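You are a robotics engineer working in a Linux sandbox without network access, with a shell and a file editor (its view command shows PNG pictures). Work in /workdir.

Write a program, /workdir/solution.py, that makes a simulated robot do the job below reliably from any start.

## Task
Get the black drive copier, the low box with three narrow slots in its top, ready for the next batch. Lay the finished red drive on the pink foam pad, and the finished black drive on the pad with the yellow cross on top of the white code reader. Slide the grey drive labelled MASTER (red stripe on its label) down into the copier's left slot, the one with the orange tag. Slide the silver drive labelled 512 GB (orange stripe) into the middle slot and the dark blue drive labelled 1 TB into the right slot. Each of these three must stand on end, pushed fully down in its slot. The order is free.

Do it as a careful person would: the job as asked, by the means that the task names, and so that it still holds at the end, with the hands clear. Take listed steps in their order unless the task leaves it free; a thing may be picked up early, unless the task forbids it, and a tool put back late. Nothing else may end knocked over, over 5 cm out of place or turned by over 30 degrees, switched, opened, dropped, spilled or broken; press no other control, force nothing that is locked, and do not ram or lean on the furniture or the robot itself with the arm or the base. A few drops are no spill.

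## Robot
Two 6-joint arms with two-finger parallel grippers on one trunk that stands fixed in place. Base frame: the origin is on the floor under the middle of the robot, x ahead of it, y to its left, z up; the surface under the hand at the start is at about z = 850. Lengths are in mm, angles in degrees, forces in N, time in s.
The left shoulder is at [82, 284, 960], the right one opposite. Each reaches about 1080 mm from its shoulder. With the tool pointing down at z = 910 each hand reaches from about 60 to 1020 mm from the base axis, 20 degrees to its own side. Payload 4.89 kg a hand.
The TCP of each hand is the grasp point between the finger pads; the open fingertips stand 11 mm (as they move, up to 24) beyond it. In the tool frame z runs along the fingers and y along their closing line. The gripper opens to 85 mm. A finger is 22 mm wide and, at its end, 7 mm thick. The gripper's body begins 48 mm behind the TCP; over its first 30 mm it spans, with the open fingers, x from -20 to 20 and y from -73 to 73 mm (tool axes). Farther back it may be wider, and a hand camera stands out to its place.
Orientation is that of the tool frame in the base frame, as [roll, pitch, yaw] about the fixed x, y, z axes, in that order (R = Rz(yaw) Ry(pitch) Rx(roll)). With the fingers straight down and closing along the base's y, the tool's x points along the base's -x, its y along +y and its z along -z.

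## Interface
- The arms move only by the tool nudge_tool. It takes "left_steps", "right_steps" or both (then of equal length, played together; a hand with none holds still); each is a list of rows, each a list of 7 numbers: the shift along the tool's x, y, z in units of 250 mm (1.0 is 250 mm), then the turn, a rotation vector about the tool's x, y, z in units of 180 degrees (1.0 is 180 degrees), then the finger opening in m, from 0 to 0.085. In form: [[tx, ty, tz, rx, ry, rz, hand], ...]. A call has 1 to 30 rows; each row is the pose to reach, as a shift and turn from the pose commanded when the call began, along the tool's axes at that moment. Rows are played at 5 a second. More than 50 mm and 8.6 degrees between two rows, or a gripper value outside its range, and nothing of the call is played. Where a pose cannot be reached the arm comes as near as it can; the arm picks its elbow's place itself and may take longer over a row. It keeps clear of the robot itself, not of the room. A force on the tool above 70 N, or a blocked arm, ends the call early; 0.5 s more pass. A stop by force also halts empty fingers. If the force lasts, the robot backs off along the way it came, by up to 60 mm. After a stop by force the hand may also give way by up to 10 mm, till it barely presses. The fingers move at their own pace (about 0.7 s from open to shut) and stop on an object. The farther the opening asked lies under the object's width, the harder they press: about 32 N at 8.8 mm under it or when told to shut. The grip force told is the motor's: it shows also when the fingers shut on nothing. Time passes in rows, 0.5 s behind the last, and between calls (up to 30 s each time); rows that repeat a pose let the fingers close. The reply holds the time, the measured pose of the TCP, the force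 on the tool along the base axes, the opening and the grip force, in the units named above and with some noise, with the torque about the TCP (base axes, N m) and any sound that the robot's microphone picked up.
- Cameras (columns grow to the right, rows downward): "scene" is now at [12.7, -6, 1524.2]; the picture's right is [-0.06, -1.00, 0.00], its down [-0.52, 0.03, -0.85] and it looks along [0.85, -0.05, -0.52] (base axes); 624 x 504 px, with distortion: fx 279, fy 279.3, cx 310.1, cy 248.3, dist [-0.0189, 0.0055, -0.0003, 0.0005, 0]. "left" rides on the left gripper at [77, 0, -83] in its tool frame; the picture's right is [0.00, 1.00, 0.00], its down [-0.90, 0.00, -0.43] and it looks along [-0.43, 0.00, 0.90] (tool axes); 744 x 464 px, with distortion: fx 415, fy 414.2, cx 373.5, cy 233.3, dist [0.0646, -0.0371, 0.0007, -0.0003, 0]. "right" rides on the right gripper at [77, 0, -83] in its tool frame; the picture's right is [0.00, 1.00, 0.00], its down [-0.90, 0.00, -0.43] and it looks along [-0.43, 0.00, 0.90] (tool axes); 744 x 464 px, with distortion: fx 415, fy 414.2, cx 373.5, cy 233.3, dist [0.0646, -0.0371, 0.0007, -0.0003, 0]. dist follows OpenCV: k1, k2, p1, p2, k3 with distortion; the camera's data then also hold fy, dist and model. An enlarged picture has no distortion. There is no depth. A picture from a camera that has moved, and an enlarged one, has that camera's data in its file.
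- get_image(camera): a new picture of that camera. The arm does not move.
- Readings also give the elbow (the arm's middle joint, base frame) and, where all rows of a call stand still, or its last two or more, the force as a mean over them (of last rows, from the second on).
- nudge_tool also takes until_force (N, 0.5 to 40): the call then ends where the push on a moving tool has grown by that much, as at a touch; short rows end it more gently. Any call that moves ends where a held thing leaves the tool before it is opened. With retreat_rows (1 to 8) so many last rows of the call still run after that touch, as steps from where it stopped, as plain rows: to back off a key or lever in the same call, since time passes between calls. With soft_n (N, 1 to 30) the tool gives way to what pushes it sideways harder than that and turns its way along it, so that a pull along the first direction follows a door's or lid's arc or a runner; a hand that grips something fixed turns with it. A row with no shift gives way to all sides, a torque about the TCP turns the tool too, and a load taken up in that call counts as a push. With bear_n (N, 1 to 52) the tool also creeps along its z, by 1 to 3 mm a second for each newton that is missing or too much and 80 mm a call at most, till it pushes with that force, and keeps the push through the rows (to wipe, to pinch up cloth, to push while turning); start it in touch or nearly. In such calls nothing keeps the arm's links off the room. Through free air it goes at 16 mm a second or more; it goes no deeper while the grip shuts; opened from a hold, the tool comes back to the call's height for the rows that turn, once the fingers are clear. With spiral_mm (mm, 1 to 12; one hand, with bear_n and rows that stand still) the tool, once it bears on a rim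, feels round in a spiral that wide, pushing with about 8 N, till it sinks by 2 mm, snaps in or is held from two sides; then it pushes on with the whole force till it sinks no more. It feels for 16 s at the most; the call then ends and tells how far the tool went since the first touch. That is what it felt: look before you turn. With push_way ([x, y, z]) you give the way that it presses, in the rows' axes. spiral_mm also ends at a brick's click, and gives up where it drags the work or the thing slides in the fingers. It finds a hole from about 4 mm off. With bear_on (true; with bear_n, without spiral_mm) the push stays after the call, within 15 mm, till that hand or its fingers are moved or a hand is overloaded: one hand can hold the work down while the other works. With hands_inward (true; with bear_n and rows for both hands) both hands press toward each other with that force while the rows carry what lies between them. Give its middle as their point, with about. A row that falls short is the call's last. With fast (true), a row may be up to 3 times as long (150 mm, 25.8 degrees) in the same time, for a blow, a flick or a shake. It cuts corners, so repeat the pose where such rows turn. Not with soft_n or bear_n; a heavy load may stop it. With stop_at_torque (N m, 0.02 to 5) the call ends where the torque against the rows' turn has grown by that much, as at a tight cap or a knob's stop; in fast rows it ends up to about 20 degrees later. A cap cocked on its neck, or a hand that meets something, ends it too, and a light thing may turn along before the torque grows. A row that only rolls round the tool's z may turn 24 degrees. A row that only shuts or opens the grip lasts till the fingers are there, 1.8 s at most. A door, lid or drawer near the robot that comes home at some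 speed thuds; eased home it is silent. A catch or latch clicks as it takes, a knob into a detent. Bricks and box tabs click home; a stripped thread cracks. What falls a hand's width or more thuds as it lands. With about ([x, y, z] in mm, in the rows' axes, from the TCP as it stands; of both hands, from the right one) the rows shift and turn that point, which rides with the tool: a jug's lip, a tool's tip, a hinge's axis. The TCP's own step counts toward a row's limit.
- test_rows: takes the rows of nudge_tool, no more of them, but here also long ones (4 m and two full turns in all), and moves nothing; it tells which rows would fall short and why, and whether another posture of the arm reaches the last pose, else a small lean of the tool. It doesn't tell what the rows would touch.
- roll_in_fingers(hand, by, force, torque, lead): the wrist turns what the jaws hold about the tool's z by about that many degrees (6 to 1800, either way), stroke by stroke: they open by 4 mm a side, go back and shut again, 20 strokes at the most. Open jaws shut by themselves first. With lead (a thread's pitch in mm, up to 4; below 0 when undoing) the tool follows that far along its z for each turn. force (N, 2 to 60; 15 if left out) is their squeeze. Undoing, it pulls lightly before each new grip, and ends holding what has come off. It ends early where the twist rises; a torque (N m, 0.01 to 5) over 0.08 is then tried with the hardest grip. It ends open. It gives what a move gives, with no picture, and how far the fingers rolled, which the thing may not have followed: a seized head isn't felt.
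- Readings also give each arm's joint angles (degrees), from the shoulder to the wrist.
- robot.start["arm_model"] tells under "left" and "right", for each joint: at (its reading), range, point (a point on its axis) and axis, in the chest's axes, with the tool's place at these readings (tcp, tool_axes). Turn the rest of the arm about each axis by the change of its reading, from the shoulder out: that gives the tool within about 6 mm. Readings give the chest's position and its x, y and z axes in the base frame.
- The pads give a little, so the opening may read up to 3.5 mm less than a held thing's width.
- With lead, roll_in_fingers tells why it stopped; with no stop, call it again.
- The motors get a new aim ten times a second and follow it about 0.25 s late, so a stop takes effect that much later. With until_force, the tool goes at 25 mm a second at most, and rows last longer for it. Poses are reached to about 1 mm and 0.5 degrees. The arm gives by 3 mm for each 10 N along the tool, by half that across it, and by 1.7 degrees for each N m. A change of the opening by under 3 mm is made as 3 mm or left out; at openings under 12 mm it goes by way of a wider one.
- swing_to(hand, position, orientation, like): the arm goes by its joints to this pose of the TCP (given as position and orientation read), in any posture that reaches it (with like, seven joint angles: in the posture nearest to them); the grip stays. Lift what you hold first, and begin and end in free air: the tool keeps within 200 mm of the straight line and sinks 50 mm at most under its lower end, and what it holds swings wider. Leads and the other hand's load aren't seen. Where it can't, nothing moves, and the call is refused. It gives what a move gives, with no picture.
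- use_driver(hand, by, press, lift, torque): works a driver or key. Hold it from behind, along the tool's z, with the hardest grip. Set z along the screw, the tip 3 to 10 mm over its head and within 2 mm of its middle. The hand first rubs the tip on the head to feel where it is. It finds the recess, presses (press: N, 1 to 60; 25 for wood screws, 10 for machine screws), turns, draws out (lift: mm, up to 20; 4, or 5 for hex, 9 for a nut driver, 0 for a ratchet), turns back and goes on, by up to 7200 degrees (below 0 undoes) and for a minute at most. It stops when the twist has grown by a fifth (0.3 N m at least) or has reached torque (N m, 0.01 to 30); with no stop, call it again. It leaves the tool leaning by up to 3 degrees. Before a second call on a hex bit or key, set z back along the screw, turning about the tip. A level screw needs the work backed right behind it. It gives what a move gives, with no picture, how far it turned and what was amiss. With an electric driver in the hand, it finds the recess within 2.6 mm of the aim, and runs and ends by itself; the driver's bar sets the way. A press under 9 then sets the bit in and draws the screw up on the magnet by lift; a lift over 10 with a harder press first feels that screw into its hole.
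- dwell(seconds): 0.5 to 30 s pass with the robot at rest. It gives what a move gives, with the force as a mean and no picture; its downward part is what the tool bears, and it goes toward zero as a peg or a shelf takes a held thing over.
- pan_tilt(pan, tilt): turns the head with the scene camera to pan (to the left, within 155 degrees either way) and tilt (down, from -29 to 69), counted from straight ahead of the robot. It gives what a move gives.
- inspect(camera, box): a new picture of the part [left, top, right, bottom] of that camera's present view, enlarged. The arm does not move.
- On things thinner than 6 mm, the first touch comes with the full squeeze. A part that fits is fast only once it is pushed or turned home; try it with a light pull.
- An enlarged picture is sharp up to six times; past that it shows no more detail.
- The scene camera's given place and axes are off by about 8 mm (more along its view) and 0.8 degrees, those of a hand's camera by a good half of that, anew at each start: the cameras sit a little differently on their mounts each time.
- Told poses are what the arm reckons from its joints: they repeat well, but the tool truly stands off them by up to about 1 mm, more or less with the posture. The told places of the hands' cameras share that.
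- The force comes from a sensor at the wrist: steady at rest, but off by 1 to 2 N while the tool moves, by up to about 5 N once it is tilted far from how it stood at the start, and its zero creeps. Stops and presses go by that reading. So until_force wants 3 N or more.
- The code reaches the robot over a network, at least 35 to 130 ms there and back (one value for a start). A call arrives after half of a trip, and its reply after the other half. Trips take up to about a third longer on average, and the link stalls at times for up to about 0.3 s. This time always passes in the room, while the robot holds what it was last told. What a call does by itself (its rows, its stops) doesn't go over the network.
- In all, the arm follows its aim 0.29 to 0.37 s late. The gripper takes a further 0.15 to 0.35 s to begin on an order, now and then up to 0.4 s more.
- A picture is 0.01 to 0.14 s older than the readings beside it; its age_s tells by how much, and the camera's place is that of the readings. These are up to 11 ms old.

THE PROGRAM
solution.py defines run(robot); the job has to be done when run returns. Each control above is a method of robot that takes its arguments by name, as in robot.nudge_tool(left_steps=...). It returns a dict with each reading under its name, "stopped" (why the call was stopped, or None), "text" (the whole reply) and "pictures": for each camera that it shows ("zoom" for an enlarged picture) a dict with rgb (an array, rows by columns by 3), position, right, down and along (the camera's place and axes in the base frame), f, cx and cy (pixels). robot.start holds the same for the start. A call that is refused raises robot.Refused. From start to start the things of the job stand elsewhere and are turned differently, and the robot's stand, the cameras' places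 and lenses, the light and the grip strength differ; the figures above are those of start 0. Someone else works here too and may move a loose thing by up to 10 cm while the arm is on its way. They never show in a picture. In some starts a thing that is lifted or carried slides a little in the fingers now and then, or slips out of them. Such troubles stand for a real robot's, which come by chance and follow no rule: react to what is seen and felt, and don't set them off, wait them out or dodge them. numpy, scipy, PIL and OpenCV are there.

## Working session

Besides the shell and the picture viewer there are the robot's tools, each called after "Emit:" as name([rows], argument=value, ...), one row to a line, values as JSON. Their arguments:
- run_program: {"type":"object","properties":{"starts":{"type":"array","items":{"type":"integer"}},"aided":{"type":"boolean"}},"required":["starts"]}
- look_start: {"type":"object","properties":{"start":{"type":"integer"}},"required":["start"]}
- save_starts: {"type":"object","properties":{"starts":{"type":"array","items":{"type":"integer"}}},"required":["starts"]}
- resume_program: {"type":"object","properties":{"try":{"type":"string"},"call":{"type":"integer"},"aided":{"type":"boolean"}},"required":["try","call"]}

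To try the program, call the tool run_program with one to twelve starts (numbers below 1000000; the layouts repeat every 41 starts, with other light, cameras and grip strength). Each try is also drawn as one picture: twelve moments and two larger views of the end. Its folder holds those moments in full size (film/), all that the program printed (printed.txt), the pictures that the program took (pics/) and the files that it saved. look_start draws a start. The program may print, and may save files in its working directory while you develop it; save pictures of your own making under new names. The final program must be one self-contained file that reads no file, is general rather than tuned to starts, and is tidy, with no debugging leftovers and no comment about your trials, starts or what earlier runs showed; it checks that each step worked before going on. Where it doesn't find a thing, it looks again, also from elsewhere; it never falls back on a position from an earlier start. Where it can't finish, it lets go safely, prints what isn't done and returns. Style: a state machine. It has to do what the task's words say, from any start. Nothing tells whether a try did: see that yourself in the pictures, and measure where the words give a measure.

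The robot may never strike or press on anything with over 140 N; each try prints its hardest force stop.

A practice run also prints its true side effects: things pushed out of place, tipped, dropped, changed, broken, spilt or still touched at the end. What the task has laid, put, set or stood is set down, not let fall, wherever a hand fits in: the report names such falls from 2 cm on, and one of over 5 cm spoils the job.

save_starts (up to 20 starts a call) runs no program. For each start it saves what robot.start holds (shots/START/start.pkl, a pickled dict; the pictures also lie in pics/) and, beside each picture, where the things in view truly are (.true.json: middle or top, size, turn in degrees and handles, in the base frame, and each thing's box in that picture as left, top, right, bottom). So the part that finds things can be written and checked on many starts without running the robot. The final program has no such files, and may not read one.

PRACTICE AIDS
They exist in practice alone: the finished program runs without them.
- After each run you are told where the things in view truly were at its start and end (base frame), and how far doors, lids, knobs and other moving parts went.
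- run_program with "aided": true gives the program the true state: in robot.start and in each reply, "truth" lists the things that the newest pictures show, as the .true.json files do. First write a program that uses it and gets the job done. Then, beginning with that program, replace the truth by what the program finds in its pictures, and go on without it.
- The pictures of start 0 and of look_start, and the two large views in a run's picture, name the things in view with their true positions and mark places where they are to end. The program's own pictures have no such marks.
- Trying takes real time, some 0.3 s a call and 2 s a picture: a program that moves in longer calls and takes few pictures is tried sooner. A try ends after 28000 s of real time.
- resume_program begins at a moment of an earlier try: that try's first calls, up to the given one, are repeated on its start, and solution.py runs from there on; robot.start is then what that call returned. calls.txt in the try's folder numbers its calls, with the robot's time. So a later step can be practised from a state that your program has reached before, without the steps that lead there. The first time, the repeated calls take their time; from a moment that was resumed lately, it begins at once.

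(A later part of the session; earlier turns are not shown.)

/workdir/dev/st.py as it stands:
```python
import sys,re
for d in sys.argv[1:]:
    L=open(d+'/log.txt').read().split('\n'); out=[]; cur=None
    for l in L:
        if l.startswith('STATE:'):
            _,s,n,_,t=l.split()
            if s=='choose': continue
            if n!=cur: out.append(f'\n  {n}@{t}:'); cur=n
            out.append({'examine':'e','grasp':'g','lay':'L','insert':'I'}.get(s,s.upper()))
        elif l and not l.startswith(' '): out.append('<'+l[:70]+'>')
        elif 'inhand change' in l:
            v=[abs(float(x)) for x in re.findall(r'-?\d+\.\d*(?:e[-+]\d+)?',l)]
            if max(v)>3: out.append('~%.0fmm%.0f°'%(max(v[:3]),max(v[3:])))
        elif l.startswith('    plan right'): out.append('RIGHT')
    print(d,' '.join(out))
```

Emit:
run_program(starts=[7,8,10,11,13,14,16,21], aided=true)

```text
start 7: the program ran to its end; ended at 290 s after 187 calls; force stops 0; side effects: none; picture: runs/017_start7/film.png
truly, at the start (base frame, mm): solid-state drive middle [803.0, 17.0, 935.0], turned -93.0 degrees; antistatic foam pad middle [603.0, -78.0, 863.0]; solid-state drive middle [797.0, -92.0, 935.0], turned -93.0 degrees; code reader pad top [608.0, -389.0, 912.0], turned -93.0 degrees; solid-state drive middle [557.0, 254.0, 855.0], turned -85.0 degrees; solid-state drive middle [613.0, 147.0, 855.0], turned -4.0 degrees; solid-state drive middle [546.0, 51.0, 855.0], turned 160.0 degrees; pen middle [623.0, -184.0, 855.0], turned -7.0 degrees; drive copier power switch middle [698.0, -123.0, 885.0], turned to 7.0 degrees (shut -7.0, open 7.0); drive copier stop button middle [703.0, -51.0, 896.0], slid to -0.0 (shut 0.0, open 2.0); code reader scan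 button middle [531.0, -417.0, 886.0], slid to -0.0 (shut 0.0, open 2.0); drive copier start button middle [705.0, -9.0, 896.0], slid to -0.0 (shut 0.0, open 2.0); drive copier mode dial middle [700.0, 55.0, 891.0], turned to -60.0 degrees (shut -60.0, open 60.0); solvent dispenser middle [729.0, 261.0, 894.0], turned -93.0 degrees; desiccator door middle [836.0, 440.0, 1114.0], turned to 0.0 degrees (shut 0.0, open 105.0); cleanroom wiper middle [632.0, 411.0, 853.0], its own corners [[578.0, 464.0, 851.0], [576.0, 458.0, 851.0], [580.0, 457.0, 852.0], [587.0, 460.0, 854.0]], 30% lying open
truly, at the end (base frame, mm): solid-state drive middle [602.0, -79.0, 880.0], turned -1.0 degrees; antistatic foam pad middle [603.0, -79.0, 863.0]; solid-state drive middle [608.0, -387.0, 917.0], turned -93.0 degrees; code reader pad top [608.0, -389.0, 912.0], turned -93.0 degrees; solid-state drive middle [807.0, 127.0, 940.0], turned -3.0 degrees; drive copier source slot top [808.0, 127.0, 890.0], turned -93.0 degrees; solid-state drive middle [803.0, 18.0, 940.0], turned -4.0 degrees; drive copier middle slot top [803.0, 17.0, 890.0], turned -93.0 degrees; solid-state drive middle [798.0, -92.0, 940.0], turned 178.0 degrees; code reader scan button middle [531.0, -417.0, 886.0], slid to -0.0 (shut 0.0, open 2.0); memory card middle [601.0, 528.0, 852.0], turned -83.0 degrees; cleanroom wiper middle [632.0, 411.0, 853.0], its own corners [[578.0, 464.0, 851.0], [576.0, 458.0, 851.0], [580.0, 457.0, 852.0], [587.0, 460.0, 854.0]], 30% lying open; flash drive middle [656.0, 515.0, 855.0], turned -101.0 degrees; flash module middle [601.0, 628.0, 851.0], turned -88.0 degrees
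truly, parts that move: drive copier power switch turns from -7 (shut) to 7 (open) degrees: 7 at the start, 7 to 7 on the way, 7 at the end; drive copier stop button slides from 0 (shut) to 2 (open) mm: -0 at the start, -0 to -0 on the way, -0 at the end; code reader scan button slides from 0 (shut) to 2 (open) mm: -0 at the start, -0 to -0 on the way, -0 at the end; drive copier start button slides from 0 (shut) to 2 (open) mm: -0 at the start, -0 to -0 on the way, -0 at the end; drive copier mode dial turns from -60 (shut) to 60 (open) degrees: -60 at the start, -60 to -60 on the way, -60 at the end; desiccator door turns from 0 (shut) to 105 (open) degrees: 0 at the start, 0 to 0 on the way, 0 at the end; desiccator nitrogen valve turns from 0 (shut) to 90 (open) degrees: -0 at the start, -0 to -0 on the way, -0 at the end; desiccator power switch turns from -7 (shut) to 7 (open) degrees: 7 at the start, 7 to 7 on the way, 7 at the end
All five drives are in place.

start 8: the program ran to its end; ended at 372 s after 218 calls; force stops 0; side effects: none; picture: runs/017_start8/film.png
truly, at the start (base frame, mm): solid-state drive middle [817.0, 178.0, 935.0], turned -85.0 degrees; antistatic foam pad middle [632.0, 56.0, 863.0]; solid-state drive middle [826.0, 68.0, 935.0], turned -85.0 degrees; code reader pad top [679.0, -251.0, 912.0], turned -85.0 degrees; solid-state drive middle [606.0, 415.0, 855.0], turned 90.0 degrees; solid-state drive middle [612.0, 280.0, 855.0], turned 4.0 degrees; solid-state drive middle [585.0, 160.0, 855.0], turned 25.0 degrees; code reader scan button middle [606.0, -290.0, 886.0], slid to -0.0 (shut 0.0, open 2.0); pen middle [666.0, -47.0, 855.0], turned 1.0 degrees; drive copier power switch middle [732.0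, 24.0, 885.0], turned to 7.0 degrees (shut -7.0, open 7.0); drive copier stop button middle [728.0, 97.0, 896.0], slid to -0.0 (shut 0.0, open 2.0); drive copier mode dial middle [710.0, 201.0, 891.0], turned to -60.0 degrees (shut -60.0, open 60.0); solvent dispenser middle [711.0, 409.0, 894.0], turned -85.0 degrees; drive copier start button middle [724.0, 138.0, 896.0], slid to -0.0 (shut 0.0, open 2.0); cleanroom wiper middle [595.0, 544.0, 853.0], its own corners [[534.0, 590.0, 851.0], [533.0, 584.0, 851.0], [538.0, 583.0, 852.0], [544.0, 587.0, 854.0]], 30% lying open; desiccator door middle [793.0, 600.0, 1114.0], turned to 0.0 degrees (shut 0.0, open 105.0)
truly, at the end (base frame, mm): solid-state drive middle [631.0, 56.0, 880.0], turned 7.0 degrees; antistatic foam pad middle [632.0, 55.0, 863.0]; solid-state drive middle [679.0, -251.0, 917.0], turned 5.0 degrees; code reader pad top [679.0, -251.0, 912.0], turned -85.0 degrees; solid-state drive middle [807.0, 287.0, 940.0], turned 0.0 degrees; drive copier source slot top [807.0, 287.0, 890.0], turned -85.0 degrees; solid-state drive middle [817.0, 178.0, 940.0], turned 5.0 degrees; drive copier middle slot top [817.0, 178.0, 890.0], turned -85.0 degrees; solid-state drive middle [826.0, 68.0, 940.0], turned 4.0 degrees; cleanroom wiper middle [595.0, 544.0, 853.0], its own corners [[534.0, 590.0, 851.0], [533.0, 584.0, 851.0], [538.0, 583.0, 852.0], [544.0, 587.0, 854.0]], 30% lying open; code reader scan button middle [606.0, -290.0, 886.0], slid to -0.0 (shut 0.0, open 2.0); memory card middle [549.0, 656.0, 852.0], turned -75.0 degrees; desiccator door middle [793.0, 600.0, 1114.0], turned to 0.0 degrees (shut 0.0, open 105.0)
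truly, parts that move: code reader scan button slides from 0 (shut) to 2 (open) mm: -0 at the start, -0 to -0 on the way, -0 at the end; drive copier power switch turns from -7 (shut) to 7 (open) degrees: 7 at the start, 7 to 7 on the way, 7 at the end; drive copier stop button slides from 0 (shut) to 2 (open) mm: -0 at the start, -0 to -0 on the way, -0 at the end; drive copier mode dial turns from -60 (shut) to 60 (open) degrees: -60 at the start, -60 to -60 on the way, -60 at the end; drive copier start button slides from 0 (shut) to 2 (open) mm: -0 at the start, -0 to -0 on the way, -0 at the end; desiccator door turns from 0 (shut) to 105 (open) degrees: 0 at the start, 0 to 0 on the way, 0 at the end; desiccator nitrogen valve turns from 0 (shut) to 90 (open) degrees: -0 at the start, -0 to -0 on the way, -0 at the end; desiccator power switch turns from -7 (shut) to 7 (open) degrees: 7 at the start, 7 to 7 on the way, 7 at the end
LAY (black): the drive left the fingers
GRASP (blue): the drive left the fingers
All five drives are in place.

start 10: the program ran to its end; ended at 371 s after 222 calls; force stops 0; side effects: none; picture: runs/017_start10/film.png
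truly, at the start (base frame, mm): solid-state drive middle [782.0, 154.0, 935.0], turned -84.0 degrees; antistatic foam pad middle [598.0, 30.0, 863.0]; solid-state drive middle [793.0, 45.0, 935.0], turned -84.0 degrees; code reader pad top [649.0, -276.0, 912.0], turned -84.0 degrees; solid-state drive middle [523.0, 377.0, 855.0], turned -153.0 degrees; solid-state drive middle [576.0, 254.0, 855.0], turned 5.0 degrees; solid-state drive middle [546.0, 136.0, 855.0], turned -52.0 degrees; pen middle [634.0, -72.0, 855.0], turned 2.0 degrees; drive copier power switch middle [699.0, -1.0, 885.0], turned to 7.0 degrees (shut -7.0, open 7.0); drive copier stop button middle [694.0, 72.0, 896.0], slid to -0.0 (shut 0.0, open 2.0); code reader scan button middle [577.0, -316.0, 886.0], slid to -0.0 (shut 0.0, open 2.0); drive copier start button middle [689.0, 113.0, 896.0], slid to -0.0 (shut 0.0, open 2.0); drive copier mode dial middle [675.0, 177.0, 891.0], turned to -60.0 degrees (shut -60.0, open 60.0); solvent dispenser middle [673.0, 384.0, 894.0], turned -84.0 degrees; desiccator door middle [752.0, 576.0, 1114.0], turned to 0.0 degrees (shut 0.0, open 105.0); cleanroom wiper middle [555.0, 518.0, 853.0], its own corners [[493.0, 562.0, 851.0], [492.0, 557.0, 851.0], [497.0, 555.0, 852.0], [504.0, 560.0, 854.0]], 30% lying open
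truly, at the end (base frame, mm): solid-state drive middle [598.0, 30.0, 880.0], turned 8.0 degrees; antistatic foam pad middle [598.0, 30.0, 863.0]; solid-state drive middle [651.0, -276.0, 917.0], turned 5.0 degrees; code reader pad top [649.0, -276.0, 912.0], turned -84.0 degrees; solid-state drive middle [771.0, 264.0, 940.0], turned 6.0 degrees; drive copier source slot top [771.0, 263.0, 890.0], turned -84.0 degrees; solid-state drive middle [782.0, 154.0, 940.0], turned -173.0 degrees; drive copier middle slot top [782.0, 154.0, 890.0], turned -84.0 degrees; solid-state drive middle [791.0, 45.0, 940.0], turned -174.0 degrees; cleanroom wiper middle [555.0, 518.0, 853.0], its own corners [[493.0, 562.0, 851.0], [492.0, 557.0, 851.0], [497.0, 555.0, 852.0], [504.0, 560.0, 854.0]], 30% lying open; code reader scan button middle [577.0, -316.0, 886.0], slid to -0.0 (shut 0.0, open 2.0); desiccator door middle [752.0, 576.0, 1114.0], turned to 0.0 degrees (shut 0.0, open 105.0); memory card middle [507.0, 629.0, 852.0], turned -74.0 degrees; flash drive middle [563.0, 624.0, 855.0], turned -92.0 degrees; solvent dispenser middle [673.0, 384.0, 894.0], turned -84.0 degrees
truly, parts that move: drive copier power switch turns from -7 (shut) to 7 (open) degrees: 7 at the start, 7 to 7 on the way, 7 at the end; drive copier stop button slides from 0 (shut) to 2 (open) mm: -0 at the start, -0 to -0 on the way, -0 at the end; code reader scan button slides from 0 (shut) to 2 (open) mm: -0 at the start, -0 to -0 on the way, -0 at the end; drive copier start button slides from 0 (shut) to 2 (open) mm: -0 at the start, -0 to -0 on the way, -0 at the end; drive copier mode dial turns from -60 (shut) to 60 (open) degrees: -60 at the start, -60 to -60 on the way, -60 at the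 end; desiccator door turns from 0 (shut) to 105 (open) degrees: 0 at the start, 0 to 0 on the way, 0 at the end; desiccator nitrogen valve turns from 0 (shut) to 90 (open) degrees: -0 at the start, -0 to -0 on the way, -0 at the end; desiccator power switch turns from -7 (shut) to 7 (open) degrees: 7 at the start, 7 to 7 on the way, 7 at the end
LAY (master): the drive left the fingers
INSERT (master): the drive left the fingers
All five drives are in place.

start 11: the program ran to its end; ended at 303 s after 187 calls; force stops 0; side effects: none; picture: runs/017_start11/film.png
truly, at the start (base frame, mm): solid-state drive middle [855.0, 44.0, 935.0], turned -96.0 degrees; antistatic foam pad middle [651.0, -40.0, 863.0]; solid-state drive middle [844.0, -65.0, 935.0], turned -96.0 degrees; code reader pad top [638.0, -350.0, 912.0], turned -96.0 degrees; solid-state drive middle [644.0, 330.0, 855.0], turned -164.0 degrees; solid-state drive middle [641.0, 200.0, 855.0], turned -59.0 degrees; solid-state drive middle [611.0, 65.0, 855.0], turned -173.0 degrees; code reader scan button middle [559.0, -374.0, 886.0], slid to -0.0 (shut 0.0, open 2.0); pen middle [664.0, -147.0, 855.0], turned -10.0 degrees; drive copier power switch middle [743.0, -90.0, 885.0], turned to 7.0 degrees (shut -7.0, open 7.0); cleanroom wiper middle [707.0, 446.0, 853.0], its own corners [[656.0, 503.0, 851.0], [654.0, 497.0, 851.0], [658.0, 495.0, 852.0], [665.0, 498.0, 854.0]], 30% lying open; drive copier stop button middle [752.0, -18.0, 896.0], slid to -0.0 (shut 0.0, open 2.0); solvent dispenser middle [796.0, 292.0, 894.0], turned -96.0 degrees; drive copier mode dial middle [755.0, 88.0, 891.0], turned to -60.0 degrees (shut -60.0, open 60.0); drive copier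 start button middle [757.0, 23.0, 896.0], slid to -0.0 (shut 0.0, open 2.0); memory card middle [683.0, 565.0, 852.0], turned -86.0 degrees
truly, at the end (base frame, mm): solid-state drive middle [652.0, -39.0, 880.0], turned -4.0 degrees; antistatic foam pad middle [650.0, -40.0, 863.0]; solid-state drive middle [639.0, -350.0, 917.0], turned -6.0 degrees; code reader pad top [638.0, -350.0, 912.0], turned -96.0 degrees; solid-state drive middle [867.0, 154.0, 940.0], turned -51.0 degrees; drive copier source slot top [867.0, 154.0, 890.0], turned -96.0 degrees; solid-state drive middle [855.0, 44.0, 940.0], turned -5.0 degrees; drive copier middle slot top [855.0, 44.0, 890.0], turned -96.0 degrees; solid-state drive middle [844.0, -65.0, 940.0], turned 174.0 degrees; code reader scan button middle [559.0, -374.0, 886.0], slid to -0.0 (shut 0.0, open 2.0)
truly, parts that move: code reader scan button slides from 0 (shut) to 2 (open) mm: -0 at the start, -0 to -0 on the way, -0 at the end; drive copier power switch turns from -7 (shut) to 7 (open) degrees: 7 at the start, 7 to 7 on the way, 7 at the end; drive copier stop button slides from 0 (shut) to 2 (open) mm: -0 at the start, -0 to -0 on the way, -0 at the end; drive copier mode dial turns from -60 (shut) to 60 (open) degrees: -60 at the start, -60 to -60 on the way, -60 at the end; drive copier start button slides from 0 (shut) to 2 (open) mm: -0 at the start, -0 to -0 on the way, -0 at the end; desiccator nitrogen valve turns from 0 (shut) to 90 (open) degrees: -0 at the start, -0 to -0 on the way, -0 at the end; desiccator door turns from 0 (shut) to 105 (open) degrees: 0 at the start, 0 to 0 on the way, 0 at the end; desiccator power switch turns from -7 (shut) to 7 (open) degrees: 7 at the start, 7 to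 7 on the way, 7 at the end
All five drives are in place.

start 13: the program ran to its end; ended at 301 s after 188 calls; force stops 0; side effects: none; picture: runs/017_start13/film.png
truly, at the start (base frame, mm): solid-state drive middle [813.0, -1.0, 935.0], turned -94.0 degrees; antistatic foam pad middle [612.0, -93.0, 863.0]; solid-state drive middle [806.0, -111.0, 935.0], turned -94.0 degrees; code reader pad top [611.0, -403.0, 912.0], turned -94.0 degrees; solid-state drive middle [575.0, 247.0, 855.0], turned -163.0 degrees; solid-state drive middle [652.0, 113.0, 855.0], turned -15.0 degrees; solid-state drive middle [550.0, 10.0, 855.0], turned 82.0 degrees; pen middle [630.0, -199.0, 855.0], turned -8.0 degrees; drive copier power switch middle [706.0, -140.0, 885.0], turned to 7.0 degrees (shut -7.0, open 7.0); drive copier stop button middle [713.0, -67.0, 896.0], slid to -0.0 (shut 0.0, open 2.0); drive copier mode dial middle [712.0, 39.0, 891.0], turned to -60.0 degrees (shut -60.0, open 60.0); code reader scan button middle [533.0, -430.0, 886.0], slid to -0.0 (shut 0.0, open 2.0); drive copier start button middle [716.0, -26.0, 896.0], slid to -0.0 (shut 0.0, open 2.0); solvent dispenser middle [745.0, 244.0, 894.0], turned -94.0 degrees
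truly, at the end (base frame, mm): solid-state drive middle [612.0, -92.0, 880.0], turned -2.0 degrees; antistatic foam pad middle [612.0, -93.0, 863.0]; solid-state drive middle [612.0, -397.0, 917.0], turned -95.0 degrees; code reader pad top [611.0, -403.0, 912.0], turned -94.0 degrees; solid-state drive middle [821.0, 109.0, 940.0], turned -4.0 degrees; drive copier source slot top [821.0, 109.0, 890.0], turned -94.0 degrees; solid-state drive middle [813.0, -1.0, 940.0], turned -2.0 degrees; drive copier middle slot top [813.0, -1.0, 890.0], turned -94.0 degrees; solid-state drive middle [806.0, -111.0, 940.0], turned 176.0 degrees; code reader scan button middle [533.0, -430.0, 886.0], slid to -0.0 (shut 0.0, open 2.0); memory card middle [622.0, 513.0, 852.0], turned -84.0 degrees; cleanroom wiper middle [651.0, 396.0, 853.0], its own corners [[598.0, 450.0, 851.0], [595.0, 444.0, 851.0], [600.0, 442.0, 852.0], [607.0, 446.0, 854.0]], 30% lying open
truly, parts that move: drive copier power switch turns from -7 (shut) to 7 (open) degrees: 7 at the start, 7 to 7 on the way, 7 at the end; drive copier stop button slides from 0 (shut) to 2 (open) mm: -0 at the start, -0 to -0 on the way, -0 at the end; drive copier mode dial turns from -60 (shut) to 60 (open) degrees: -60 at the start, -60 to -60 on the way, -60 at the end; code reader scan button slides from 0 (shut) to 2 (open) mm: -0 at the start, -0 to -0 on the way, -0 at the end; drive copier start button slides from 0 (shut) to 2 (open) mm: -0 at the start, -0 to -0 on the way, -0 at the end; desiccator nitrogen valve turns from 0 (shut) to 90 (open) degrees: -0 at the start, -0 to -0 on the way, -0 at the end; test bench cards drawer slides from 0 (shut) to 380 (open) mm: 0 at the start, 0 to 0 on the way,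 0 at the end; ioniser fan dial turns from -30 (shut) to 30 (open) degrees: -30 at the start, -30 to -30 on the way, -30 at the end
All five drives are in place.

start 14: the program ran to its end; ended at 306 s after 192 calls; force stops 0; side effects: none; picture: runs/017_start14/film.png
truly, at the start (base frame, mm): solid-state drive middle [783.0, 213.0, 935.0], turned -84.0 degrees; antistatic foam pad middle [601.0, 87.0, 863.0]; solid-state drive middle [795.0, 104.0, 935.0], turned -84.0 degrees; code reader pad top [655.0, -219.0, 912.0], turned -84.0 degrees; solid-state drive middle [571.0, 465.0, 855.0], turned 14.0 degrees; solid-state drive middle [576.0, 311.0, 855.0], turned 5.0 degrees; solid-state drive middle [575.0, 191.0, 855.0], turned -112.0 degrees; solvent dispenser middle [672.0, 442.0, 894.0], turned -84.0 degrees; desiccator nitrogen valve middle [733.0, 501.0, 900.0], turned to -0.0 degrees (shut 0.0, open 90.0); drive copier mode dial middle [676.0, 235.0, 891.0], turned to -60.0 degrees (shut -60.0, open 60.0); desiccator door middle [750.0, 635.0, 1114.0], turned to 0.0 degrees (shut 0.0, open 105.0); cleanroom wiper middle [553.0, 575.0, 853.0], its own corners [[491.0, 619.0, 851.0], [490.0, 613.0, 851.0], [495.0, 612.0, 852.0], [502.0, 617.0, 854.0]], 30% lying open; drive copier start button middle [691.0, 171.0, 896.0], slid to -0.0 (shut 0.0, open 2.0); antistatic brush middle [675.0, 600.0, 857.0], turned -81.0 degrees; desiccator power switch middle [757.0, 607.0, 896.0], turned to 7.0 degrees (shut -7.0, open 7.0); pen middle [637.0, -14.0, 855.0], turned 2.0 degrees
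truly, at the end (base frame, mm): solid-state drive middle [601.0, 88.0, 880.0], turned 8.0 degrees; antistatic foam pad middle [601.0, 87.0, 863.0]; solid-state drive middle [655.0, -218.0, 917.0], turned 6.0 degrees; code reader pad top [655.0, -219.0, 912.0], turned -84.0 degrees; solid-state drive middle [771.0, 322.0, 940.0], turned 6.0 degrees; drive copier source slot top [771.0, 322.0, 890.0], turned -84.0 degrees; solid-state drive middle [784.0, 213.0, 940.0], turned -57.0 degrees; drive copier middle slot top [783.0, 213.0, 890.0], turned -84.0 degrees; solid-state drive middle [795.0, 104.0, 940.0], turned 6.0 degrees; cleanroom wiper middle [553.0, 575.0, 853.0], its own corners [[491.0, 619.0, 851.0], [490.0, 613.0, 851.0], [495.0, 612.0, 852.0], [502.0, 617.0, 854.0]], 30% lying open; desiccator door middle [750.0, 635.0, 1114.0], turned to 0.0 degrees (shut 0.0, open 105.0); code reader scan button middle [583.0, -259.0, 886.0], slid to -0.0 (shut 0.0, open 2.0); solvent dispenser middle [672.0, 442.0, 894.0], turned -84.0 degrees; memory card middle [505.0, 685.0, 852.0], turned -74.0 degrees; flash drive middle [561.0, 681.0, 855.0], turned -92.0 degrees
truly, parts that move: desiccator nitrogen valve turns from 0 (shut) to 90 (open) degrees: -0 at the start, -0 to -0 on the way, -0 at the end; drive copier mode dial turns from -60 (shut) to 60 (open) degrees: -60 at the start, -60 to -60 on the way, -60 at the end; desiccator door turns from 0 (shut) to 105 (open) degrees: 0 at the start, 0 to 0 on the way, 0 at the end; drive copier start button slides from 0 (shut) to 2 (open) mm: -0 at the start, -0 to -0 on the way, -0 at the end; desiccator power switch turns from -7 (shut) to 7 (open) degrees: 7 at the start, 7 to 7 on the way, 7 at the end;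 code reader scan button slides from 0 (shut) to 2 (open) mm: -0 at the start, -0 to -0 on the way, -0 at the end; drive copier power switch turns from -7 (shut) to 7 (open) degrees: 7 at the start, 7 to 7 on the way, 7 at the end; drive copier stop button slides from 0 (shut) to 2 (open) mm: -0 at the start, -0 to -0 on the way, -0 at the end
All five drives are in place.

start 16: the program ran to its end; ended at 295 s after 187 calls; force stops 0; side effects: none; picture: runs/017_start16/film.png
truly, at the start (base frame, mm): solid-state drive middle [800.0, 72.0, 935.0], turned -92.0 degrees; antistatic foam pad middle [601.0, -26.0, 863.0]; solid-state drive middle [796.0, -38.0, 935.0], turned -92.0 degrees; code reader pad top [610.0, -336.0, 912.0], turned -92.0 degrees; solid-state drive middle [616.0, 335.0, 855.0], turned -48.0 degrees; solid-state drive middle [609.0, 199.0, 855.0], turned -3.0 degrees; solid-state drive middle [561.0, 91.0, 855.0], turned -99.0 degrees; pen middle [622.0, -131.0, 855.0], turned -6.0 degrees; drive copier power switch middle [696.0, -70.0, 885.0], turned to 7.0 degrees (shut -7.0, open 7.0); drive copier stop button middle [701.0, 3.0, 896.0], slid to -0.0 (shut 0.0, open 2.0); code reader scan button middle [533.0, -365.0, 886.0], slid to -0.0 (shut 0.0, open 2.0); solvent dispenser middle [723.0, 315.0, 894.0], turned -92.0 degrees; drive copier mode dial middle [697.0, 109.0, 891.0], turned to -60.0 degrees (shut -60.0, open 60.0); cleanroom wiper middle [625.0, 464.0, 853.0], its own corners [[570.0, 516.0, 851.0], [568.0, 511.0, 851.0], [573.0, 509.0, 852.0], [580.0, 512.0, 854.0]], 30% lying open; desiccator nitrogen valve middle [792.0, 364.0, 900.0], turned to -0.0 degrees (shut 0.0, open 90.0); desiccator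 door middle [828.0, 495.0, 1114.0], turned to 0.0 degrees (shut 0.0, open 105.0)
truly, at the end (base frame, mm): solid-state drive middle [601.0, -25.0, 880.0], turned 0.0 degrees; antistatic foam pad middle [601.0, -26.0, 863.0]; solid-state drive middle [609.0, -334.0, 917.0], turned -2.0 degrees; code reader pad top [610.0, -336.0, 912.0], turned -92.0 degrees; solid-state drive middle [804.0, 182.0, 940.0], turned -4.0 degrees; drive copier source slot top [804.0, 182.0, 890.0], turned -92.0 degrees; solid-state drive middle [800.0, 72.0, 940.0], turned 177.0 degrees; drive copier middle slot top [800.0, 72.0, 890.0], turned -92.0 degrees; solid-state drive middle [796.0, -38.0, 940.0], turned -93.0 degrees; code reader scan button middle [533.0, -365.0, 886.0], slid to -0.0 (shut 0.0, open 2.0); memory card middle [593.0, 580.0, 852.0], turned -82.0 degrees; cleanroom wiper middle [625.0, 464.0, 853.0], its own corners [[570.0, 516.0, 851.0], [568.0, 511.0, 851.0], [573.0, 509.0, 852.0], [580.0, 512.0, 854.0]], 30% lying open
truly, parts that move: drive copier power switch turns from -7 (shut) to 7 (open) degrees: 7 at the start, 7 to 7 on the way, 7 at the end; drive copier stop button slides from 0 (shut) to 2 (open) mm: -0 at the start, -0 to -0 on the way, -0 at the end; code reader scan button slides from 0 (shut) to 2 (open) mm: -0 at the start, -0 to -0 on the way, -0 at the end; drive copier mode dial turns from -60 (shut) to 60 (open) degrees: -60 at the start, -60 to -60 on the way, -60 at the end; desiccator nitrogen valve turns from 0 (shut) to 90 (open) degrees: -0 at the start, -0 to -0 on the way, -0 at the end; desiccator door turns from 0 (shut) to 105 (open) degrees: 0 at the start, 0 to 0 on the way, 0 at the end; drive copier start button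 slides from 0 (shut) to 2 (open) mm: -0 at the start, -0 to -0 on the way, -0 at the end; desiccator power switch turns from -7 (shut) to 7 (open) degrees: 7 at the start, 7 to 7 on the way, 7 at the end
All five drives are in place.

start 21: the program ran to its end; ended at 309 s after 189 calls; force stops 0; side effects: none; picture: runs/017_start21/film.png
truly, at the start (base frame, mm): solid-state drive middle [834.0, -17.0, 935.0], turned -95.0 degrees; antistatic foam pad middle [630.0, -104.0, 863.0]; solid-state drive middle [824.0, -127.0, 935.0], turned -95.0 degrees; code reader pad top [621.0, -414.0, 912.0], turned -95.0 degrees; solid-state drive middle [638.0, 212.0, 855.0], turned -5.0 degrees; solid-state drive middle [651.0, 120.0, 855.0], turned -6.0 degrees; solid-state drive middle [654.0, 4.0, 855.0], turned -40.0 degrees; solvent dispenser middle [772.0, 229.0, 894.0], turned -95.0 degrees; drive copier mode dial middle [734.0, 25.0, 891.0], turned to -60.0 degrees (shut -60.0, open 60.0); cleanroom wiper middle [682.0, 383.0, 853.0], its own corners [[630.0, 439.0, 851.0], [628.0, 434.0, 851.0], [632.0, 431.0, 852.0], [640.0, 435.0, 854.0]], 30% lying open; code reader scan button middle [543.0, -439.0, 886.0], slid to -0.0 (shut 0.0, open 2.0); pen middle [645.0, -211.0, 855.0], turned -9.0 degrees; drive copier start button middle [736.0, -40.0, 896.0], slid to -0.0 (shut 0.0, open 2.0); desiccator nitrogen valve middle [843.0, 274.0, 900.0], turned to -0.0 degrees (shut 0.0, open 90.0); drive copier power switch middle [723.0, -153.0, 885.0], turned to 7.0 degrees (shut -7.0, open 7.0); drive copier stop button middle [732.0, -81.0, 896.0], slid to -0.0 (shut 0.0, open 2.0)
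truly, at the end (base frame, mm): solid-state drive middle [631.0, -104.0, 880.0], turned -4.0 degrees; antistatic foam pad middle [630.0, -104.0, 863.0]; solid-state drive middle [622.0, -412.0, 917.0], turned -96.0 degrees; code reader pad top [621.0, -414.0, 912.0], turned -95.0 degrees; solid-state drive middle [845.0, 92.0, 940.0], turned 175.0 degrees; drive copier source slot top [844.0, 92.0, 890.0], turned -95.0 degrees; solid-state drive middle [834.0, -18.0, 940.0], turned -5.0 degrees; drive copier middle slot top [834.0, -17.0, 890.0], turned -95.0 degrees; solid-state drive middle [823.0, -126.0, 940.0], turned 175.0 degrees; code reader scan button middle [543.0, -439.0, 886.0], slid to -0.0 (shut 0.0, open 2.0); memory card middle [657.0, 501.0, 852.0], turned -85.0 degrees
truly, parts that move: drive copier mode dial turns from -60 (shut) to 60 (open) degrees: -60 at the start, -60 to -60 on the way, -60 at the end; code reader scan button slides from 0 (shut) to 2 (open) mm: -0 at the start, -0 to -0 on the way, -0 at the end; drive copier start button slides from 0 (shut) to 2 (open) mm: -0 at the start, -0 to -0 on the way, -0 at the end; desiccator nitrogen valve turns from 0 (shut) to 90 (open) degrees: -0 at the start, -0 to -0 on the way, -0 at the end; drive copier power switch turns from -7 (shut) to 7 (open) degrees: 7 at the start, 7 to 7 on the way, 7 at the end; drive copier stop button slides from 0 (shut) to 2 (open) mm: -0 at the start, -0 to -0 on the way, -0 at the end; test bench cards drawer slides from 0 (shut) to 380 (open) mm: 0 at the start, 0 to 0 on the way, 0 at the end; ioniser fan dial turns from -30 (shut) to 30 (open) degrees: -30 at the start, -30 to -30 on the way, -30 at the end
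All five drives are in place.
```

```bash
cd /workdir && python3 dev/st.py runs/017_*; grep -n -B12 -A40 "LAY (black)" runs/017_start8/log.txt | cut -c1-220
```

```text
runs/017_start10 
  None@0: SURVEY 
  red@30.2: e g L 
  black@61.8: e g L 
  silver@90.2: e SEARCH e g L e g I PRESS 
  blue@179.6: e g L e g I PRESS 
  master@243.5: e g L <LAY (master): the drive left the fingers> RECOVER SEARCH e g L ~1mm3° e g I <INSERT (master): the drive left the fingers> RECOVER SEARCH e g I PRESS CHECK <All five drives are in place.>
runs/017_start11 
  None@0: SURVEY 
  red@30.8: e g L 
  black@68.2: e g L 
  silver@100.5: e g L e g I PRESS 
  blue@170.5: e g L e g I PRESS 
  master@233.4: e g L e g I PRESS CHECK <All five drives are in place.>
runs/017_start13 
  None@0: SURVEY 
  red@30.4: e g L 
  black@63.2: e g L ~5mm0° 
  silver@93.1: e g L e g I PRESS 
  blue@166.3: e g L e g I PRESS 
  master@231.7: e g L e g I PRESS CHECK <All five drives are in place.>
runs/017_start14 
  None@0: SURVEY 
  red@31.3: e g e g L 
  black@71.9: e g L 
  silver@101.2: e g L e g I PRESS 
  blue@170.8: e g L e g I PRESS 
  master@232.4: e g L e g I PRESS CHECK <All five drives are in place.>
runs/017_start16 
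  None@0: SURVEY 
  red@30.1: e g L 
  black@62.3: e g L 
  silver@91.7: e g L e g I PRESS 
  blue@161.4: e g L e g I PRESS 
  master@223.3: e g L e g I PRESS CHECK <All five drives are in place.>
runs/017_start21 
  None@0: SURVEY 
  red@30.5: e g L 
  black@64.9: e g L 
  silver@95.2: e g L e g I PRESS 
  blue@166.8: e g L e g I PRESS 
  master@233.8: e g L e g I PRESS CHECK <All five drives are in place.>
runs/017_start7 
  None@0: SURVEY 
  red@30.3: e g L ~3mm0° 
  black@62.2: e g L 
  silver@91.3: e g L e g I PRESS 
  blue@163.3: e g L e g I ~3mm0° PRESS 
  master@221.6: e g L e g I PRESS CHECK <All five drives are in place.>
runs/017_start8 
  None@0: SURVEY 
  red@29.6: e g L ~4mm0° 
  black@61.9: e g L <LAY (black): the drive left the fingers> RECOVER SEARCH e g L 
  silver@127.7: e g L e g I PRESS 
  blue@197.7: e g <GRASP (blue): the drive left the fingers> RECOVER SEARCH e g L e g I ~6mm1° PRESS 
  master@302.4: e g L e g I PRESS CHECK <All five drives are in place.>
106- #43 t76.5 l n7 [824.7, 87.7, 949.8] [180.0, 39.8, 94.6] F[-0.2, -2.2, 0.1] g81.2/0.0 {'until_force': 6} 
107- #44 t78.0 l n1 [824.7, 87.8, 949.9] [180.0, 39.8, 94.6] F[-0.1, -1.9, 0.4] g70.0/27.7  
108- #45 t79.5 l n4 [824.5, 87.8, 967.6] [180.0, 39.8, 94.7] F[-0.4, -2.5, -0.3] g63.3/1.9  
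109- #46 get_image {'camera': 'left'}
110-    find other None
111-    find other None
112-    find other None
113-    find other None
114-    find other None
115-    inhand change [ 0.  0.  0. -0. -0.  0.]
116-STATE: lay black t 79.5
117- #47 t80.1 l n23 [823.8, 87.8, 967.6] [180.0, 39.8, 94.7] F[-0.1, -2.1, -0.4] g58.0/0.1  stopped in row 1 (left hand): the held thing left the tool; the commanded pose is now the measured one
118:LAY (black): the drive left the fingers
119-STATE: recover black t 80.1
120- #48 t81.6 l n1 [823.4, 87.7, 967.8] [-180.0, 39.8, 94.6] F[0.0, -2.5, -0.5] g85.1/0.0  
121- #49 t83.1 l n4 [821.4, 116.8, 1002.3] [-180.0, 39.8, 94.7] F[-0.4, -2.5, -0.4] g85.1/0.1  
122-STATE: search black t 83.1
123- #50 t87.5 l n18 [380.3, 462.5, 1199.7] [-179.7, 0.3, -179.8] F[-0.2, -0.3, -0.5] g85.1/0.0  
124- #51 inspect {'camera': 'scene', 'box': [193, 133, 370, 276]}
125-    label black [824.5  67.6 935.1] yaw -84.1 tilt 0.3 like 0.96 sup 0.98 err [-0.5 -1.4  0.1] tyaw -84.0 ttilt 0
126-    label black None
127-    label black None
128-    label black None
129-    label black None
130-    label black None
131-    label black [ 783.4  -85.2 1079.1] yaw 43.4 tilt 36.6 like 0.63 sup 0.57 err [ -41.6 -154.2  144.1] tyaw -84.0 ttilt 0
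132-    label black None
133- #52 inspect {'camera': 'scene', 'box': [231, 151, 335, 235]}
134-    label black [824.6  67.5 934.7] yaw -84.1 tilt 0.2 like 0.97 sup 1.00 err [-0.4 -1.5 -0.3] tyaw -84.0 ttilt 0
135-    label black [829.2  68.5 931.5] yaw -61.7 tilt 14.8 like 0.78 sup 0.76 err [ 4.2 -0.5 -3.5] tyaw -84.0 ttilt 0
136-    label black [823.3  67.3 933.4] yaw -83.1 tilt 12.9 like 0.73 sup 0.81 err [-1.7 -1.7 -1.6] tyaw -84.0 ttilt 0
137-    label black [821.1  67.1 933.5] yaw -83.5 tilt 9.8 like 0.74 sup 0.93 err [-3.9 -1.9 -1.5] tyaw -84.0 ttilt 0
138-    label black [821.1  67.1 933.6] yaw -83.5 tilt 9.8 like 0.74 sup 0.93 err [-3.9 -1.9 -1.4] tyaw -84.0 ttilt 0
139-    label black None
140-    label black [846.5  67.5 924.8] yaw -91.6 tilt 96.1 like 0.66 sup 0.71 err [ 21.5  -1.5 -10.2] tyaw -84.0 ttilt 0
141-    label black None
142-STATE: choose black t 87.5
143-STATE: examine black t 87.5
144- #53 t104.6 l n17 [819.9, 65.5, 1032.9] [179.5, 14.8, 179.7] F[0.2, -0.6, -0.7] g85.1/0.0  
145- #54 get_image {'camera': 'left'}
146-    label black [824.9  67.8 934.9] yaw -84.1 tilt 0.1 like 0.96 sup 1.00 err [-0.1 -1.2 -0.1] tyaw -84.0 ttilt 0
147-    plan [-20.    0.   15.  -61.6  -0.  169.1] 81 reader [-5.   0.   4.8] yaw 0.0 tilt 0.0 cpu 0.5
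148-STATE: grasp black t 104.6
149- #55 t109.0 l n16 [823.0, 87.9, 985.4] [-179.8, 40.4, 96.1] F[-0.2, -2.5, 0.1] g81.2/0.0  
150- #56 get_image {'camera': 'left'}
151-    label black [824.8  67.9 935. ] yaw -84.1 tilt 0.3 like 0.92 sup 1.00 err [-0.2 -1.1  0. ] tyaw -84.0 ttilt 0
152- #57 t110.6 l n2 [822.5, 87.8, 977.3] [-179.8, 39.9, 95.6] F[-0.4, -1.7, 0.3] g81.2/0.0  
153- #58 t112.7 l n7 [822.6, 87.8, 950.1] [179.5, 39.9, 95.7] F[0.3, -2.6, 0.3] g81.2/0.1 {'until_force': 6} 
154- #59 t114.2 l n1 [822.6, 87.9, 950.2] [179.5, 39.9, 95.6] F[-0.1, -2.2, 1.9] g70.0/27.7  
155- #60 t115.7 l n4 [822.4, 87.8, 967.9] [179.5, 39.9, 95.7] F[-1.0, -2.1, -1.0] g70.0/27.3  
156- #61 get_image {'camera': 'left'}
157-    find other [824.1  67.5 952.2] yaw -84.1 tilt 0.1 like 0.67 sup 0.83 err [-0.9 -0.5  0.2] tyaw -84.0 ttilt 0
158-    find other None
```

View /workdir/runs/017_start8/film.png

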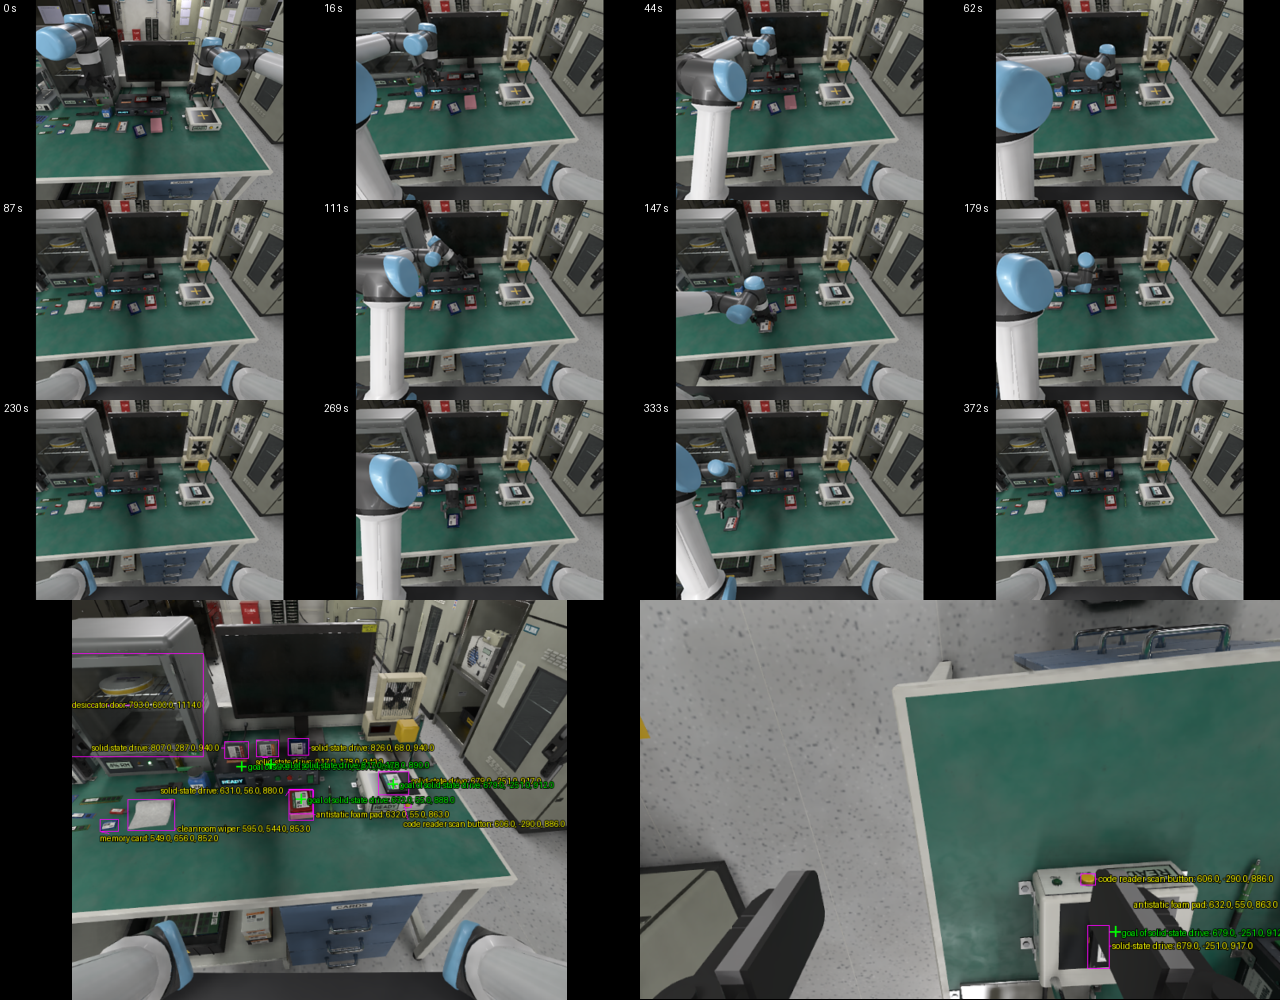

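```bash
cd /workdir && grep -n -A28 "STATE: examine silver t 90" runs/017_start10/log.txt | cut -c1-200; grep -n -B9 -A3 "left the fingers" runs/017_start10/log.txt | cut -c1-220;  grep -n -B4 -A3 "GRASP (blue)" runs/017_start8/log.txt | cut -c1-220
```

```text
127:STATE: examine silver t 90.2
128- #53 t94.2 l n15 [622.9, 254.0, 946.2] [-179.8, -15.1, -179.6] F[0.6, 0.6, 0.5] g85.3/0.0  
129- #54 get_image {'camera': 'left'}
130-    label silver None
131-    label silver None
132-    label silver None
133-    label silver None
134-    label silver None
135-    label silver None
136-    label silver None
137-    label silver None
138-    label silver None
139-    label silver None
140-    back None
141-    back None
142-    back None
143-STATE: search silver t 94.2
144- #55 t100.6 l n12 [381.9, 461.2, 1202.5] [179.6, -0.1, 179.9] F[0.1, 0.2, 0.0] g85.3/0.0  
145- #56 inspect {'camera': 'scene', 'box': [130, 208, 302, 347]}
146-    label silver None
147-    label silver [475.  241.  857.3] yaw 4.5 tilt 0.4 like 0.89 sup 0.95 err [-1.  -1.   2.3] tyaw 4.0 ttilt 0
148-    label silver [478.3 243.8 859.6] yaw -38.9 tilt 79.7 like 0.86 sup 0.88 err [2.3 1.8 4.6] tyaw 4.0 ttilt 0
149-    label silver [477.9 243.6 860.1] yaw -39.0 tilt 79.8 like 0.86 sup 0.88 err [1.9 1.6 5.1] tyaw 4.0 ttilt 0
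150-    label silver [480.6 244.6 856.8] yaw -38.2 tilt 78.8 like 0.87 sup 0.67 err [4.6 2.6 1.8] tyaw 4.0 ttilt 0
151-    label silver [475.3 241.2 856.9] yaw 4.5 tilt 0.2 like 0.89 sup 0.95 err [-0.7 -0.8  1.9] tyaw 4.0 ttilt 0
152-    label silver [475.2 241.1 857.1] yaw 4.5 tilt 0.3 like 0.89 sup 0.95 err [-0.8 -0.9  2.1] tyaw 4.0 ttilt 0
153-    label silver [475.1 241.1 857.1] yaw 4.5 tilt 0.3 like 0.89 sup 0.95 err [-0.9 -0.9  2.1] tyaw 4.0 ttilt 0
154-    label silver [512.2 261.9 807. ] yaw -0.5 tilt 9.4 like 0.72 sup 0.71 err [ 36.2  19.9 -48. ] tyaw 4.0 ttilt 0
155- #57 inspect {'camera': 'scene', 'box': [172, 255, 276, 339]}
325- #148 t250.7 l n2 [523.3, 377.5, 894.0] [179.9, -0.1, -152.9] F[-0.4, 0.5, 0.2] g81.2/0.1  
326- #149 t252.8 l n7 [523.7, 377.4, 865.9] [-179.9, 0.3, -152.9] F[0.2, 1.0, 0.4] g81.2/0.0 {'until_force': 6} 
327- #150 t254.3 l n1 [523.7, 377.4, 866.4] [180.0, 0.3, -152.9] F[-0.2, 0.9, 2.7] g69.9/20.8  
328- #151 t255.8 l n4 [523.6, 377.4, 884.8] [-179.9, 0.3, -152.9] F[0.1, 0.2, -0.3] g69.9/20.6  
329- #152 get_image {'camera': 'left'}
330-    find other [523.3 377.  873.1] yaw -153.0 tilt 0.1 like 0.85 sup 0.79 err [ 0.3 -0.   0.1] tyaw -153.0 ttilt 0
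331-    inhand change [ 0.2  0.2  0.4 -0.  -0.   0.1]
332-STATE: lay master t 255.8
333- #153 t257.6 l n5 [430.4, 358.6, 884.0] [-180.0, 0.4, -174.1] F[0.5, 0.3, 0.4] g58.3/0.1  stopped in row 5 (left hand): the held thing left the tool; the commanded pose is now the measured one
334:LAY (master): the drive left the fingers
335-STATE: recover master t 257.6
336- #154 t259.1 l n1 [430.5, 358.5, 883.9] [180.0, 0.3, -174.2] F[0.8, 0.5, 0.3] g85.3/0.1  
337- #155 t260.6 l n4 [430.2, 358.4, 929.0] [-180.0, 0.4, -174.2] F[1.1, 1.1, -0.1] g85.3/0.2  
--
398- #179 t300.1 l n2 [448.7, 361.0, 897.0] [179.9, -44.9, -173.9] F[1.3, 1.5, 1.3] g81.2/0.0  
399- #180 t302.2 l n7 [449.8, 361.2, 869.4] [179.5, -45.0, -173.1] F[1.8, 1.5, 1.4] g81.2/0.1 {'until_force': 6} 
400- #181 t303.5 l n1 [449.9, 361.1, 869.6] [179.5, -45.0, -173.1] F[1.8, 1.3, 1.6] g69.9/21.3  
401- #182 t305.0 l n4 [449.7, 361.1, 887.5] [179.5, -45.0, -173.1] F[1.1, 1.2, 0.3] g69.9/20.6  
402- #183 get_image {'camera': 'left'}
403-    find other [428.9 358.6 872.5] yaw -173.9 tilt 0.0 like 0.74 sup 0.79 err [-0.1 -0.4 -0.5] tyaw -174.0 ttilt 0
404-    inhand change [ 0.4  0.2 -0.1  0.1  0.1 -0. ]
405-STATE: insert master t 305.0
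406- #184 t307.1 l n20 [532.0, 329.9, 944.4] [-179.9, -8.4, -173.7] F[0.1, 0.5, 0.5] g58.0/0.1  stopped in row 6 (left hand): the held thing left the tool; the commanded pose is now the measured one
407:INSERT (master): the drive left the fingers
408-STATE: recover master t 307.1
409- #185 t308.6 l n1 [531.9, 330.2, 944.3] [-179.9, -8.4, -173.7] F[0.5, 0.7, 0.4] g85.3/0.1  
410- #186 t310.1 l n4 [538.1, 331.4, 988.3] [-179.9, -8.4, -173.7] F[0.5, 1.2, 0.3] g85.3/0.0  
259- #116 t207.8 l n2 [584.8, 160.9, 893.8] [179.8, -0.1, 25.2] F[-0.4, -0.3, -0.1] g81.2/0.0  
260- #117 t209.9 l n7 [583.9, 160.0, 866.8] [-179.8, -0.4, 25.2] F[0.3, -0.3, 0.7] g81.2/0.0 {'until_force': 6} 
261- #118 t211.2 l n1 [583.8, 159.9, 866.6] [-179.7, 0.1, 25.1] F[0.3, -0.3, 1.0] g70.0/28.4  
262- #119 t212.7 l n4 [583.7, 160.1, 884.4] [-179.6, 0.1, 25.2] F[-0.4, -0.5, -0.2] g58.5/0.0  stopped in row 4 (left hand): the held thing left the tool; the commanded pose is now the measured one
263:GRASP (blue): the drive left the fingers
264-STATE: recover blue t 212.7
265- #120 t214.0 l n1 [583.8, 160.0, 884.5] [-179.6, 0.1, 25.2] F[-0.1, -0.4, -0.4] g85.1/0.1  
266- #121 t215.5 l n4 [584.1, 160.1, 930.0] [-179.6, 0.1, 25.2] F[0.4, -0.3, -0.4] g85.1/0.1  
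```

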